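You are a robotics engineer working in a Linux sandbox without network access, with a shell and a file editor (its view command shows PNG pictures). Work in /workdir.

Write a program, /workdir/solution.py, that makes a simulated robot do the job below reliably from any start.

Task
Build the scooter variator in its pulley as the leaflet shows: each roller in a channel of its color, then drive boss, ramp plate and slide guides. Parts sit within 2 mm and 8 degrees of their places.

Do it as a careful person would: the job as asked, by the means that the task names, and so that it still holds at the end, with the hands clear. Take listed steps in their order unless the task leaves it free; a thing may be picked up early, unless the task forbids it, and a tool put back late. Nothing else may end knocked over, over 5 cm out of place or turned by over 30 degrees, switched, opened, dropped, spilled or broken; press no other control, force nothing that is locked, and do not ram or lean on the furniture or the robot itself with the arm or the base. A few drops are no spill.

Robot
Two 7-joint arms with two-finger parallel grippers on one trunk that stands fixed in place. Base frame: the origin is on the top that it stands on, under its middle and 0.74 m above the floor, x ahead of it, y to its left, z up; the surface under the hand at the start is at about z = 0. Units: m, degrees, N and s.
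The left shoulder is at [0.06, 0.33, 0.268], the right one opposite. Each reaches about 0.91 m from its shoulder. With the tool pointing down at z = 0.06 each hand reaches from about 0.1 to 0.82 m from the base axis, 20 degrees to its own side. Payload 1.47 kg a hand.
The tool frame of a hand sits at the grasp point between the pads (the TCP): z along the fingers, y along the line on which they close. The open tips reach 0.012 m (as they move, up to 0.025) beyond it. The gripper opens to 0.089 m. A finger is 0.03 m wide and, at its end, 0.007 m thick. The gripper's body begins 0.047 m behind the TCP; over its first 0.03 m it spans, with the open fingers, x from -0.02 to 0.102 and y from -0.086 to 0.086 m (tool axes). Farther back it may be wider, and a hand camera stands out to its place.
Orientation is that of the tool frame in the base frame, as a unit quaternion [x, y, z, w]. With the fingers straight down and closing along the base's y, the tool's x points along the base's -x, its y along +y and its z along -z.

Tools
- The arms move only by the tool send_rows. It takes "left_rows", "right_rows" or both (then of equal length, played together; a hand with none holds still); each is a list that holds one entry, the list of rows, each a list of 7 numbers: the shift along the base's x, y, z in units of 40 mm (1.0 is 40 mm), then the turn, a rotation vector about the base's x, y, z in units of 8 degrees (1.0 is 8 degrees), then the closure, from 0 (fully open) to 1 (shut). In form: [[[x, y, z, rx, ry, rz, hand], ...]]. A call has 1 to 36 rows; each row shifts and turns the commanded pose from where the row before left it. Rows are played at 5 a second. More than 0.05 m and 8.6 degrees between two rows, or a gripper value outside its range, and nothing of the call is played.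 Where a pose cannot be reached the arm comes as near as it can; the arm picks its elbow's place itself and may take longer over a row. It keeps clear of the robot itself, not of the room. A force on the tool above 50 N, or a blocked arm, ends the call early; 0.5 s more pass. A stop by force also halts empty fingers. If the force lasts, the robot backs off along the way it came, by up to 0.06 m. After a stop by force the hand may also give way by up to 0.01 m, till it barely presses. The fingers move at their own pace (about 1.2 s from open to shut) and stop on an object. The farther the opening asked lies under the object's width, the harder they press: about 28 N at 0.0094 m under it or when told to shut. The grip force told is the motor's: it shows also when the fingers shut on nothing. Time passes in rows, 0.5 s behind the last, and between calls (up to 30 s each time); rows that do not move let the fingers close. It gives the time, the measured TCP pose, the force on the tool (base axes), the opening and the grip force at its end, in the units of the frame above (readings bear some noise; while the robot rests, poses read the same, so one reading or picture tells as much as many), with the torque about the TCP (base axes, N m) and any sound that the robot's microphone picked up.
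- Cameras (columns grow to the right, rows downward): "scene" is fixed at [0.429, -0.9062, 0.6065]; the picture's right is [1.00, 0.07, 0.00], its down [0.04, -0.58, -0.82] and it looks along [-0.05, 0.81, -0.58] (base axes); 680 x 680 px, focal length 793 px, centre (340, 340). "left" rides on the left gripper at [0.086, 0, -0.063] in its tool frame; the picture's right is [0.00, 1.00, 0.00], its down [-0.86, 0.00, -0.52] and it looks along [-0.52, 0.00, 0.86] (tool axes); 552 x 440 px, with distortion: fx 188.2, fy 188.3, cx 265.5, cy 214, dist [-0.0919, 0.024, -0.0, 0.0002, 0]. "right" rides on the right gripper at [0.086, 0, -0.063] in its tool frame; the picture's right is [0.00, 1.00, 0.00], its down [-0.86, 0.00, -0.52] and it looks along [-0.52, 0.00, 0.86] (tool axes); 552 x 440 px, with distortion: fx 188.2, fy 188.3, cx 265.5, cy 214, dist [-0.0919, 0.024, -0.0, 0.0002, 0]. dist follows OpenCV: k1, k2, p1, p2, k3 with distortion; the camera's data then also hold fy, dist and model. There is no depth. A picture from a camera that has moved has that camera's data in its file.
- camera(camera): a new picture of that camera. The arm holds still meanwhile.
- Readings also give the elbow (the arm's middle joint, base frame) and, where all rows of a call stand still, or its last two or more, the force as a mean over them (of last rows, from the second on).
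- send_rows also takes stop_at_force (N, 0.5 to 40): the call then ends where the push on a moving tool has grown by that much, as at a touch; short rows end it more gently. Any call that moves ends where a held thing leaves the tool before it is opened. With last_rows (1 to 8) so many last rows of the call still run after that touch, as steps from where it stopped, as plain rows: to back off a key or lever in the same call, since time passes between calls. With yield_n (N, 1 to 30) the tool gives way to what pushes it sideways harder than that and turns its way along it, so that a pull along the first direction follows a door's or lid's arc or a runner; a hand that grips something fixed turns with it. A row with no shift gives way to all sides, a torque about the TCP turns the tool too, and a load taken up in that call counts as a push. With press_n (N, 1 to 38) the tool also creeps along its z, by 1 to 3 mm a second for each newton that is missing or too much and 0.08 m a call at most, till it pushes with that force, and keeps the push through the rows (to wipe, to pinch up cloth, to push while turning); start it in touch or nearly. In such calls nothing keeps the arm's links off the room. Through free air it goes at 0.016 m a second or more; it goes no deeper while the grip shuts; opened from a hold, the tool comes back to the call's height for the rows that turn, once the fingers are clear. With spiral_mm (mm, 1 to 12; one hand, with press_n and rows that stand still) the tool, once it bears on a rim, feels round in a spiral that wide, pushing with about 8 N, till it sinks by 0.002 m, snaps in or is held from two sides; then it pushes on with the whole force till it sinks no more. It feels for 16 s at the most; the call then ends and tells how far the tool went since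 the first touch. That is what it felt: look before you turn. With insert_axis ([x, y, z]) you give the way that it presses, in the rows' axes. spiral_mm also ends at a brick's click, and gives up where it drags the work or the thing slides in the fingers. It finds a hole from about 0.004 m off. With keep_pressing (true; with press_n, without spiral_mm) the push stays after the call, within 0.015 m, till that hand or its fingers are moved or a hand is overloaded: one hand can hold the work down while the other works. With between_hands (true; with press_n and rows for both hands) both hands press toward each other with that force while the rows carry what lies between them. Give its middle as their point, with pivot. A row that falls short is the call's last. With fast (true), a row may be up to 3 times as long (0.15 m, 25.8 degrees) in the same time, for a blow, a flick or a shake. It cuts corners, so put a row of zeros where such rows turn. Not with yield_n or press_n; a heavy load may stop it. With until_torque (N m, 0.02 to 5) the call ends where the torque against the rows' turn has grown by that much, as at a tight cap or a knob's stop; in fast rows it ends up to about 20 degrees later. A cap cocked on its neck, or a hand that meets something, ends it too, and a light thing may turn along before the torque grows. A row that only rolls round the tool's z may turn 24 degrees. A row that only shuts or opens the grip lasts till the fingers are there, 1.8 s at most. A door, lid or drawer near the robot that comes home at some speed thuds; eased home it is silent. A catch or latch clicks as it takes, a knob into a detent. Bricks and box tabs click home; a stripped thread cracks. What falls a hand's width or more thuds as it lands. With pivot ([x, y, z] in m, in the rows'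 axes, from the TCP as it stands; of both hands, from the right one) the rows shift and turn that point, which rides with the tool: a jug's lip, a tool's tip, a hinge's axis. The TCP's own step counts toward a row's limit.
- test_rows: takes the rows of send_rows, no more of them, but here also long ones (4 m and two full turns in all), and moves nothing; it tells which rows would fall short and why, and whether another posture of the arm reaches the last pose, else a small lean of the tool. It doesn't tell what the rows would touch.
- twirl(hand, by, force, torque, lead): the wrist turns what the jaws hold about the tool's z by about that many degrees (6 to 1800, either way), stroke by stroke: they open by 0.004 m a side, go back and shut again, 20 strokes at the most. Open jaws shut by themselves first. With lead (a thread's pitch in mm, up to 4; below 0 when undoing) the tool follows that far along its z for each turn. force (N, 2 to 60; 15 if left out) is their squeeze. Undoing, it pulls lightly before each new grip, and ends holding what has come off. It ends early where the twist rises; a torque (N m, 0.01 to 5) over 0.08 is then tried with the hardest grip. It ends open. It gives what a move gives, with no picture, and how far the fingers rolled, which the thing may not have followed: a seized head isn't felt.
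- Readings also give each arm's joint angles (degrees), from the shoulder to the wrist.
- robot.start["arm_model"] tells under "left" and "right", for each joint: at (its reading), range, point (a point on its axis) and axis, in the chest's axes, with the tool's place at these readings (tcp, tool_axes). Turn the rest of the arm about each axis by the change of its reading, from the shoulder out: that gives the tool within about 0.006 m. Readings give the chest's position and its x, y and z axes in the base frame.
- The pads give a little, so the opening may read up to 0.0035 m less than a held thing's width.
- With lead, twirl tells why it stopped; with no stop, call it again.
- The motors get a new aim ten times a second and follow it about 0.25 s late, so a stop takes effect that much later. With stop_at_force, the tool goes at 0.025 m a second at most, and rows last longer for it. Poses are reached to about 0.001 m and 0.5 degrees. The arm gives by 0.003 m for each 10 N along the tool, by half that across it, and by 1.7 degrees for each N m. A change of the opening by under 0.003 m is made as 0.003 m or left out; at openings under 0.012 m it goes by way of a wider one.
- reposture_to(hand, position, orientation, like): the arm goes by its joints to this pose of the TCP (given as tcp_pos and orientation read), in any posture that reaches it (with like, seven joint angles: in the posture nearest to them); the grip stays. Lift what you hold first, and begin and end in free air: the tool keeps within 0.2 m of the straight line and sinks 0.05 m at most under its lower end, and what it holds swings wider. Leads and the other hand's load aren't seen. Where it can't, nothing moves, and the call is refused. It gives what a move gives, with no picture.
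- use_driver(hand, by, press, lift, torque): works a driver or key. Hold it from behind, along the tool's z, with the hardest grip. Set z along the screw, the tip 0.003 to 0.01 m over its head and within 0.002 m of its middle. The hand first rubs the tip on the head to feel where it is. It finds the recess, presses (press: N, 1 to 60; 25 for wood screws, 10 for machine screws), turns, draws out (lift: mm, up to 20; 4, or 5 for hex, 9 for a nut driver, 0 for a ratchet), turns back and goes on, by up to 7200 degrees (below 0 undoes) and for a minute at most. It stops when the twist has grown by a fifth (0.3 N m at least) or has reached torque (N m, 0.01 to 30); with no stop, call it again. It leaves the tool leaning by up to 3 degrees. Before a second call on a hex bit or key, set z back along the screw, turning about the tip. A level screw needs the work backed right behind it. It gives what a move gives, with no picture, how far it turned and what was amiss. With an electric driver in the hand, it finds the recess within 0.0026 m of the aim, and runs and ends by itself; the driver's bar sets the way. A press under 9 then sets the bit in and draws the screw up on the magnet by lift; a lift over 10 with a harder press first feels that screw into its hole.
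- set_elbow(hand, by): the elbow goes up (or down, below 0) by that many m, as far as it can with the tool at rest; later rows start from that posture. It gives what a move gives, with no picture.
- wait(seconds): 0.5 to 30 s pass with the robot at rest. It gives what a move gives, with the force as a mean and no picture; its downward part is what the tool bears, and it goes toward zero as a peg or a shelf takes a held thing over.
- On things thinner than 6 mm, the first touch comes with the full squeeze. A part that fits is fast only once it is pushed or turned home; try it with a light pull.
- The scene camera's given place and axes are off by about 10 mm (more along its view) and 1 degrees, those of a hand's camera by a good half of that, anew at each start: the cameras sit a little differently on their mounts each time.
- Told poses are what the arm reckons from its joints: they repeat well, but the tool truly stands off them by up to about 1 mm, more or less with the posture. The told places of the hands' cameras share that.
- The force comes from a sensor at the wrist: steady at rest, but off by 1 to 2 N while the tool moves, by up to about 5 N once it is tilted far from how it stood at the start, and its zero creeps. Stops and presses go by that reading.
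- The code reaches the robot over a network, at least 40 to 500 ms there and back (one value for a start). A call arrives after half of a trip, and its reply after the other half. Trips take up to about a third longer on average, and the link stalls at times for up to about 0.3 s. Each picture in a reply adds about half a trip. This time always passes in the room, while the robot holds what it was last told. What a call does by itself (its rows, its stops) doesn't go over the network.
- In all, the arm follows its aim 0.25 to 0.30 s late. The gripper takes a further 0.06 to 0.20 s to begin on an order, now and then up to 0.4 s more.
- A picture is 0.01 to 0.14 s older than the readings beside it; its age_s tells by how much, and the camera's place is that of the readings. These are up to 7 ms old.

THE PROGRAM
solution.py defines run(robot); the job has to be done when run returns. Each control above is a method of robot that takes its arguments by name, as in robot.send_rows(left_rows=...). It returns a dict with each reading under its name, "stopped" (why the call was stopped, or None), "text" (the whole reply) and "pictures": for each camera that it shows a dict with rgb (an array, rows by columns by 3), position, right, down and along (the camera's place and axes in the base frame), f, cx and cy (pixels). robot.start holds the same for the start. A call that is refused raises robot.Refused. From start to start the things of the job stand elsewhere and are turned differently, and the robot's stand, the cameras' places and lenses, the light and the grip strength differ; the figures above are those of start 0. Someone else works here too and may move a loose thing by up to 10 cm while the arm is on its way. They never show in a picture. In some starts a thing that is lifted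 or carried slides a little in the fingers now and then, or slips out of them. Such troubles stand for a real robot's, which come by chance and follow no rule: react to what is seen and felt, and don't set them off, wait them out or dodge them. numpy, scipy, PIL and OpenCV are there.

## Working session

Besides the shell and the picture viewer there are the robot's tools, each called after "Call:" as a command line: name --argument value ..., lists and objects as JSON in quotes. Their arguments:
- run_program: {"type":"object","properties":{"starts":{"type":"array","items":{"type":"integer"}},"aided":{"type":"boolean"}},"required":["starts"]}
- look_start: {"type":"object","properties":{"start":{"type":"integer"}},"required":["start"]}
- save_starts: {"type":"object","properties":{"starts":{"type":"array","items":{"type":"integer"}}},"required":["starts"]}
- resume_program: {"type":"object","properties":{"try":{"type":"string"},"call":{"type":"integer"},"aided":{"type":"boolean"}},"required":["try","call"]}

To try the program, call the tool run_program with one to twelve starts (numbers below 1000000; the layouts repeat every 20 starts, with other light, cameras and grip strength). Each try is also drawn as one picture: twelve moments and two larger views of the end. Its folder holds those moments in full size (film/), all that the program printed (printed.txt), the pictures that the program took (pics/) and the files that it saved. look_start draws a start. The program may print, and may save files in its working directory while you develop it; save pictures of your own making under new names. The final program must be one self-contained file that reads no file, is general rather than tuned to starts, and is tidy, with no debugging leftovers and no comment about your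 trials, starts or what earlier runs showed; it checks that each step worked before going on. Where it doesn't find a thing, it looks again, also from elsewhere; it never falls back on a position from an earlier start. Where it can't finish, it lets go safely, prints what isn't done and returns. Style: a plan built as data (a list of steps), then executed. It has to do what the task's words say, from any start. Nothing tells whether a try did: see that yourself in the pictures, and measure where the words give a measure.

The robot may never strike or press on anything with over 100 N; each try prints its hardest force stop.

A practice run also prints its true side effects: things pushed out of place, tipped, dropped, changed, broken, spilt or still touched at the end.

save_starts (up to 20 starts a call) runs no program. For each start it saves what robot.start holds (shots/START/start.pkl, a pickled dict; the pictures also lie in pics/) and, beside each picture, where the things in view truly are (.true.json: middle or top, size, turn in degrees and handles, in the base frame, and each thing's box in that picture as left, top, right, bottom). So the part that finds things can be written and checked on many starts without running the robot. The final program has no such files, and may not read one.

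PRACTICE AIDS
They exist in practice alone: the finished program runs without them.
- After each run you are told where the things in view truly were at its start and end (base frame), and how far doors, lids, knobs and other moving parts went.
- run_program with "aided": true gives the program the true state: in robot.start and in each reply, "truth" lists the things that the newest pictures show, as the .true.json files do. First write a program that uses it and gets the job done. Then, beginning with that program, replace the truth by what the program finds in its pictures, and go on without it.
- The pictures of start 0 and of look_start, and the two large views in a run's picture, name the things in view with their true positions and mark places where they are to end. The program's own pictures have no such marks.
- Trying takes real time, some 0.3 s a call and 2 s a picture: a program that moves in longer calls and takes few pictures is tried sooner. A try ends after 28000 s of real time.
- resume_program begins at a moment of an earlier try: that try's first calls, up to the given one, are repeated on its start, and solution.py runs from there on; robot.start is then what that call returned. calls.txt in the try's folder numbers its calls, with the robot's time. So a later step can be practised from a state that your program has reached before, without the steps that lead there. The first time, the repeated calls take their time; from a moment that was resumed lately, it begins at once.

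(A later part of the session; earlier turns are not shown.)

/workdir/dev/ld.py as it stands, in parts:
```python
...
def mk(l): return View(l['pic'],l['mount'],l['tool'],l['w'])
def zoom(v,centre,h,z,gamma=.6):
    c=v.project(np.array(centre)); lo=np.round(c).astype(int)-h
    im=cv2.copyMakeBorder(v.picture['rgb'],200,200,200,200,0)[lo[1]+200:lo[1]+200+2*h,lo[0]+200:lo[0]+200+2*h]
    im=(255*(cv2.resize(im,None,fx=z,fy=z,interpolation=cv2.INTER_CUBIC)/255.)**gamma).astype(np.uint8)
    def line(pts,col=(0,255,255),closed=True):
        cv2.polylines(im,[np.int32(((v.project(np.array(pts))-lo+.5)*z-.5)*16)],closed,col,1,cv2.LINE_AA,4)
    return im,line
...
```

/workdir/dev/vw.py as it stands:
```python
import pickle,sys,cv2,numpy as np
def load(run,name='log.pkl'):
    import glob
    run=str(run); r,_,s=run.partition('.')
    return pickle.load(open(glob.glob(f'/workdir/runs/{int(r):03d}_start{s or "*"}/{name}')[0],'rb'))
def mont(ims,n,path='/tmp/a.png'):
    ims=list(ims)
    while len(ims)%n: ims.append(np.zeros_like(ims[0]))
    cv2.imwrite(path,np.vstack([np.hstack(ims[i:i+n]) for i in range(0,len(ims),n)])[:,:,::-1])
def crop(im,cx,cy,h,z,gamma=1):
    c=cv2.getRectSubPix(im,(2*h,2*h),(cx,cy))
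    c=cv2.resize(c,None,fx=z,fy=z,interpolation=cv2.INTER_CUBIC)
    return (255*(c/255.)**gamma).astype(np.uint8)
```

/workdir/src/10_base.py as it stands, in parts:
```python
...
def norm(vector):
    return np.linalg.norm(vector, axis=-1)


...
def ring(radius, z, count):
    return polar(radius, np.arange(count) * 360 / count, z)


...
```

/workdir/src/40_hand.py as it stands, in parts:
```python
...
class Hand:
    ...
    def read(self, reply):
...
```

View /tmp/a1.png

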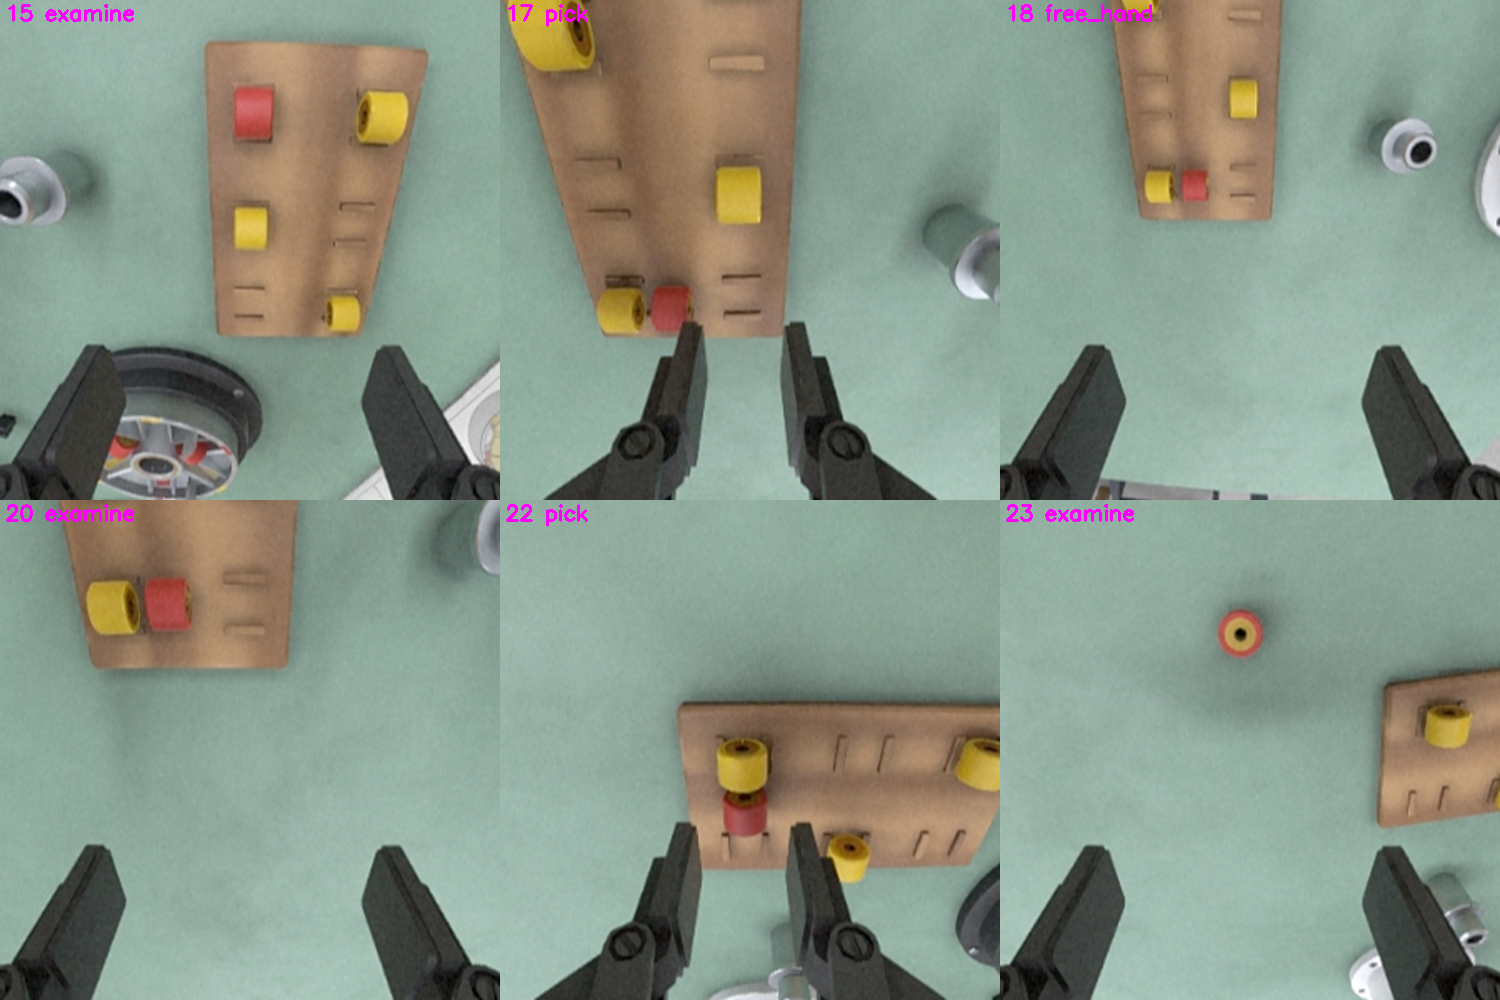

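View /tmp/a2.png

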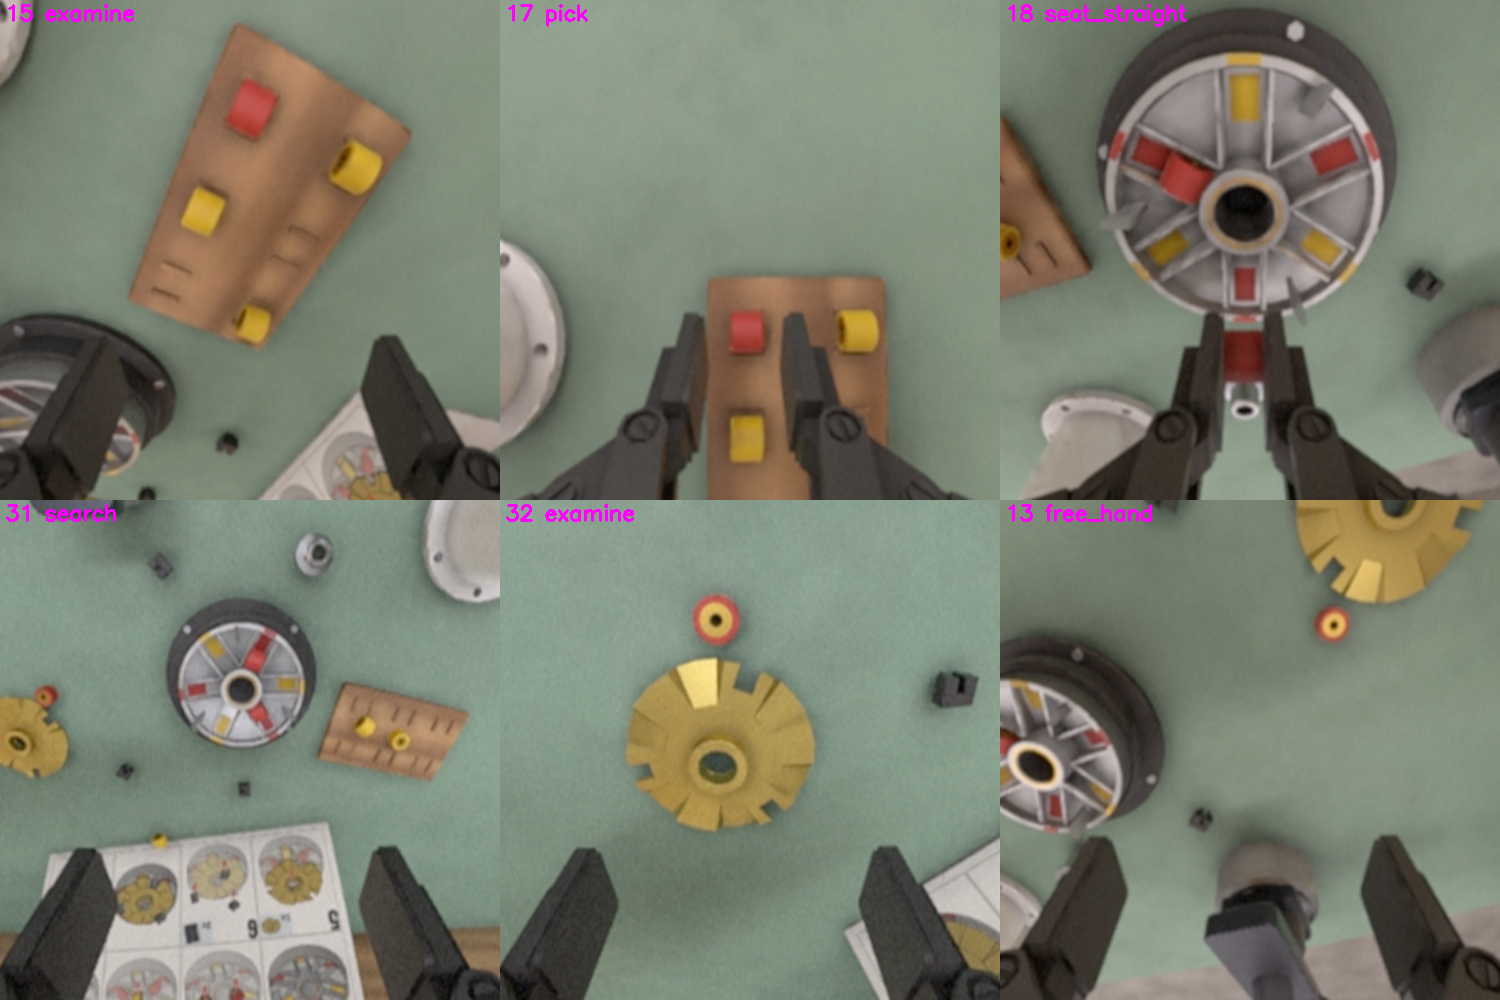

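```bash
cd /workdir; cat > /tmp/m.py <<'E'
exec(open('/workdir/dev/ld.py').read())
ims=[]
for run,i in (('28.11',20),('28.11',21),('28.6',13)):
    l=load(run)[i]; v=mk(l); P=l['pulley']; c=np.array([*P[:2],0])
    d=(v.position-c)*[1,1,0]; d/=norm(d)
    im,line=zoom(v,c+d*0.07+[0,0,0.012],55,7,0.45)
    line(c+ring(0.08,0,90),(255,0,0)); line(c+ring(0.08,0.008,90),(0,255,0)); line(c+ring(0.066,0.008,90),(0,255,255));line(c+ring(0.066,0.020,90),(255,0,255))
    ims.append(im)
l=load('28.13'); idx=[i for i,a in enumerate(l) if a['tag']=='examine'][-2:]
ims.append(cv2.resize(l[idx[1]]['pic']['rgb'][:,56:496],(770,770)))
mont(ims,2)
E
python3 /tmp/m.py;  sed -n '/state at call 105/,/state at call 148/p' runs/028_start13/trace.txt | cut -c1-220 | head -60;  sed -n '/state at call 195/,/state at call 290/p' runs/028_start4/trace.txt | cut -c1-220 | head -70
```

```text
    [state at call 105, cpu 12]
    choices [(1.6, [0.14, -0.23], 'left', True), (0.8, [0.14, -0.23], 'right', True), (-0.1, [0.14, -0.23], 'left', False)]
    [pic 22 examine]
    [unreach] left [  0.174  -0.195   0.1   220.      0.   ] 6 left hand would fall short: row 4, 5, 6 (row 4: the arm would meet the other arm; short by 0.006 m and 27.0 degrees; no clear posture reaches the last pose f
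    [unreach] left [  0.161  -0.184   0.1   240.      0.   ] 6 left hand would fall short: row 5, 6 (row 5: the arm would meet the other arm; short by 0.003 m and 21.0 degrees; no clear posture reaches the last pose from
    [unreach] left [  0.174  -0.195   0.16  220.      0.   ] 6 left hand would fall short: row 3, 4, 5, 6 (row 3: the arm would meet the other arm; short by 0.004 m and 10.0 degrees; no clear posture reaches the last pos
    [unreach] left [  0.161  -0.184   0.16  240.      0.   ] 6 left hand would fall short: row 3, 4, 5, 6 (row 3: the arm would meet the other arm; short by 0.004 m and 10.0 degrees; no clear posture reaches the last pos
red roller at 240 degrees: the left hand finds no way
red roller at 240 degrees
    [state at call 112, cpu 12]
    choices [(0.8, [0.14, -0.23], 'right', True), (-0.1, [0.14, -0.23], 'left', False), (-0.9, [0.14, -0.23], 'left', True)]
    [pic 23 examine]
    [pic 24 examine]
    hypotheses [(0, 0.017), (0, 0.018), (0, 0.018), (1, 0.234), (1, 0.254)]
    tilted 0.8 0.018
    examined [ 134.3 -226.3   25.4] 0.5 [ 134.4 -227.    20.5] 126.7 up [ 0. -1.  0.] 0.017
    choices [(1.9, [0.13, -0.23], 'right', True), (-0.1, [0.13, -0.23], 'right', False), (-0.4, [0.13, -0.23], 'left', False)]
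    [unreach] right [   0.125   -0.215    0.041 -233.276   36.   ] 7 right hand would fall short: row 1, 2, 3, 4, 5, 6, 7 (row 1: the arm would meet the robot's body; short by 0.134 m and 0.0 degrees; another posture of 
    [unreach] right [   0.124   -0.214    0.043 -233.276   36.   ] 7 right hand would fall short: row 1, 2, 3, 4, 5, 6, 7 (row 1: the arm would meet the robot's body; short by 0.134 m and 0.0 degrees; another posture of 
    [unreach] right [   0.125   -0.215    0.041 -233.276   36.   ] 7 right hand would fall short: row 1, 2, 3, 4, 5, 6, 7 (row 1: the arm would meet the robot's body; short by 0.134 m and 0.0 degrees; another posture of 
    [unreach] right [   0.124   -0.214    0.043 -233.276   36.   ] 7 right hand would fall short: row 1, 2, 3, 4, 5, 6, 7 (row 1: the arm would meet the robot's body; short by 0.134 m and 0.0 degrees; another posture of 
red roller at 240 degrees: the right hand finds no way
red roller at 240 degrees
    [state at call 125, cpu 14]
    choices [(-0.1, [0.13, -0.23], 'right', False), (-0.4, [0.13, -0.23], 'left', False), (-0.6, [0.13, -0.23], 'right', True)]
    [pic 25 examine]
    [pic 26 examine]
    hypotheses [(0, 0.025), (0, 0.026), (0, 0.026), (1, 0.228), (1, 0.242)]
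    tilted 3.3 0.025
    examined [ 134.1 -226.4   25.8] 0.3 [ 134.3 -226.9   20.6] 127.1 up [ 0. -1.  0.] 0.025
    choices [(-0.1, [0.13, -0.23], 'right', False), (-0.4, [0.13, -0.23], 'left', False), (-0.6, [0.13, -0.23], 'right', True)]
    [pic 27 pick]
    again [ 0.1  0.  -2.8] 0.11 grasp [-143.  -22.] 0.02 0.034
    gripped 0.0243 [-0.  -0.3 -1. ] [ 0.4 -0.4  0.9]
    set down [  0.24  -0.13   0.03 210.   -24.  ] [ 0.4  0.9 10.3]
red roller at 240 degrees
    [state at call 148, cpu 17]
    [state at call 195, cpu 18]
    choices [(0.4, [0.27, 0.41], 'left', False), (-0.3, [0.25, 0.39], 'left', False), (-0.7, [0.27, 0.41], 'right', False)]
    [pic 37 examine]
yellow roller at 180 degrees: the yellow roller is not where it was seen
yellow roller at 180 degrees
    [state at call 198, cpu 19]
    choices [(2.8, [0.25, 0.39], 'left', True), (-0.1, [0.25, 0.39], 'left', False), (-0.7, [0.21, 0.35], 'left', False)]
    [pic 38 examine]
yellow roller at 180 degrees: the yellow roller is not where it was seen
yellow roller at 180 degrees
    [state at call 201, cpu 19]
    choices [(-0.7, [0.21, 0.35], 'left', False), (-0.8, [0.21, 0.37], 'left', False), (-1.4, [0.28, 0.34], 'left', False)]
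    [pic 39 examine]
    [pic 40 examine]
    hypotheses [(0, 0.041), (0, 0.041), (0, 0.041), (1, 0.163), (1, 0.161)]
    tilted 4.0 0.035
    examined [212.1 375.2  18.6] 0.3 [211.5 375.7  16.8] 100.2 up [ 0. -1.  0.] 0.041
    choices [(-0.1, [0.21, 0.38], 'left', False)]
    [pic 41 pick]
    again [ 0.  -0.1  0.2] 0.322 grasp [-170.  -22.] 0.02 0.034
    gripped 0.02 [ 0.4 -0.1  0.2] [0.1 0.4 0.3]
    set down [  0.332   0.41    0.034 180.    -24.   ] [ 0.1  0.1 -0.4]
yellow roller at 300 degrees
    [state at call 224, cpu 22]
    choices [(4.3, [0.33, 0.41], 'left', True), (2.6, [0.22, 0.33], 'left', True), (1.9, [0.22, 0.33], 'right', True)]
    [pic 42 examine]
    [pic 43 examine]
    hypotheses [(0, 0.139), (0, 0.146), (0, 0.141), (1, 0.225)]
    tilted 3.1 0.13
    examined [330.  409.6  11. ] 0.3 [330.1 410.3   5.7] 91.3 up [ 0. -1.  0.] 0.139
    choices [(4.3, [0.33, 0.41], 'left', True), (2.0, [0.33, 0.41], 'right', True), (1.0, [0.33, 0.41], 'left', False)]
    [pic 44 pick]
    again [-0.1 -0.8  2.2] 0.056 grasp [-89.   0.] 0.015 0.028999999999999998
    gripped 0.0147 [ 0.2 -0.1  0.9] [0.  0.2 0. ]
    [pic 45 seat_straight] held [ 0.9  0.3 -0.5] tilt 90
    pulley [-0.14  0.33 -0.11  0.49] 57.0
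    down [ 0.2  0.  -0.6  0.1 -0.1] [ 0.   0.3 -0.3]
    [pic 46 review]
    pulley [ 0.07 -0.99 -1.19 -0.6 ] 125.0
yellow roller at 180 degrees
    [state at call 253, cpu 23]
    choices [(2.5, [0.22, 0.33], 'left', True), (1.8, [0.22, 0.33], 'right', True), (0.2, [0.28, 0.33], 'left', False)]
    [pic 47 examine]
yellow roller at 180 degrees: the yellow roller is not where it was seen
yellow roller at 180 degrees
    [state at call 256, cpu 24]
    choices [(-0.7, [0.21, 0.37], 'left', False), (-1.3, [0.28, 0.34], 'left', False), (-1.9, [0.21, 0.37], 'right', False)]
    [pic 48 examine]
yellow roller at 180 degrees: the yellow roller is not where it was seen
yellow roller at 180 degrees
    [state at call 259, cpu 24]
    choices [(-1.4, [0.28, 0.34], 'left', False), (-2.0, [0.28, 0.34], 'right', False)]
    [pic 49 examine]
    [pic 50 examine]
    hypotheses [(0, 0.067), (0, 0.068), (0, 0.067), (1, 0.239), (1, 0.246)]
    tilted 0.3 0.066
    examined [276.5 335.2  20.5] 0.0 [276.6 334.8  19.4] 101.0 up [ 0. -1.  0.] 0.067
    choices [(-0.4, [0.28, 0.33], 'left', False), (-0.8, [0.28, 0.33], 'right', False)]
    [pic 51 pick]
    again [-0.1  0.1 -1.8] 0.126 grasp [-259.  -12.] 0.015 0.028999999999999998
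    gripped 0.0147 [-0.1 -0.1 -0.5] [-0.2  0.2 -0.2]
    set down [ 0.36   0.312  0.032 90.     0.   ] [ 0.   0.3 -0.4]
yellow roller at 180 degrees
    [state at call 282, cpu 26]
    choices [(4.2, [0.36, 0.32], 'left', True), (2.7, [0.36, 0.32], 'right', True), (1.0, [0.36, 0.32], 'left', False)]
    [pic 52 examine]
    [pic 53 examine]
    hypotheses [(0, 0.109), (0, 0.109), (0, 0.109), (1, 0.23)]
    tilted 2.9 0.094
    examined [361.  318.4  10. ] 0.0 [360.9 319.1   6.7] 88.5 up [ 0. -1.  0.] 0.109
```

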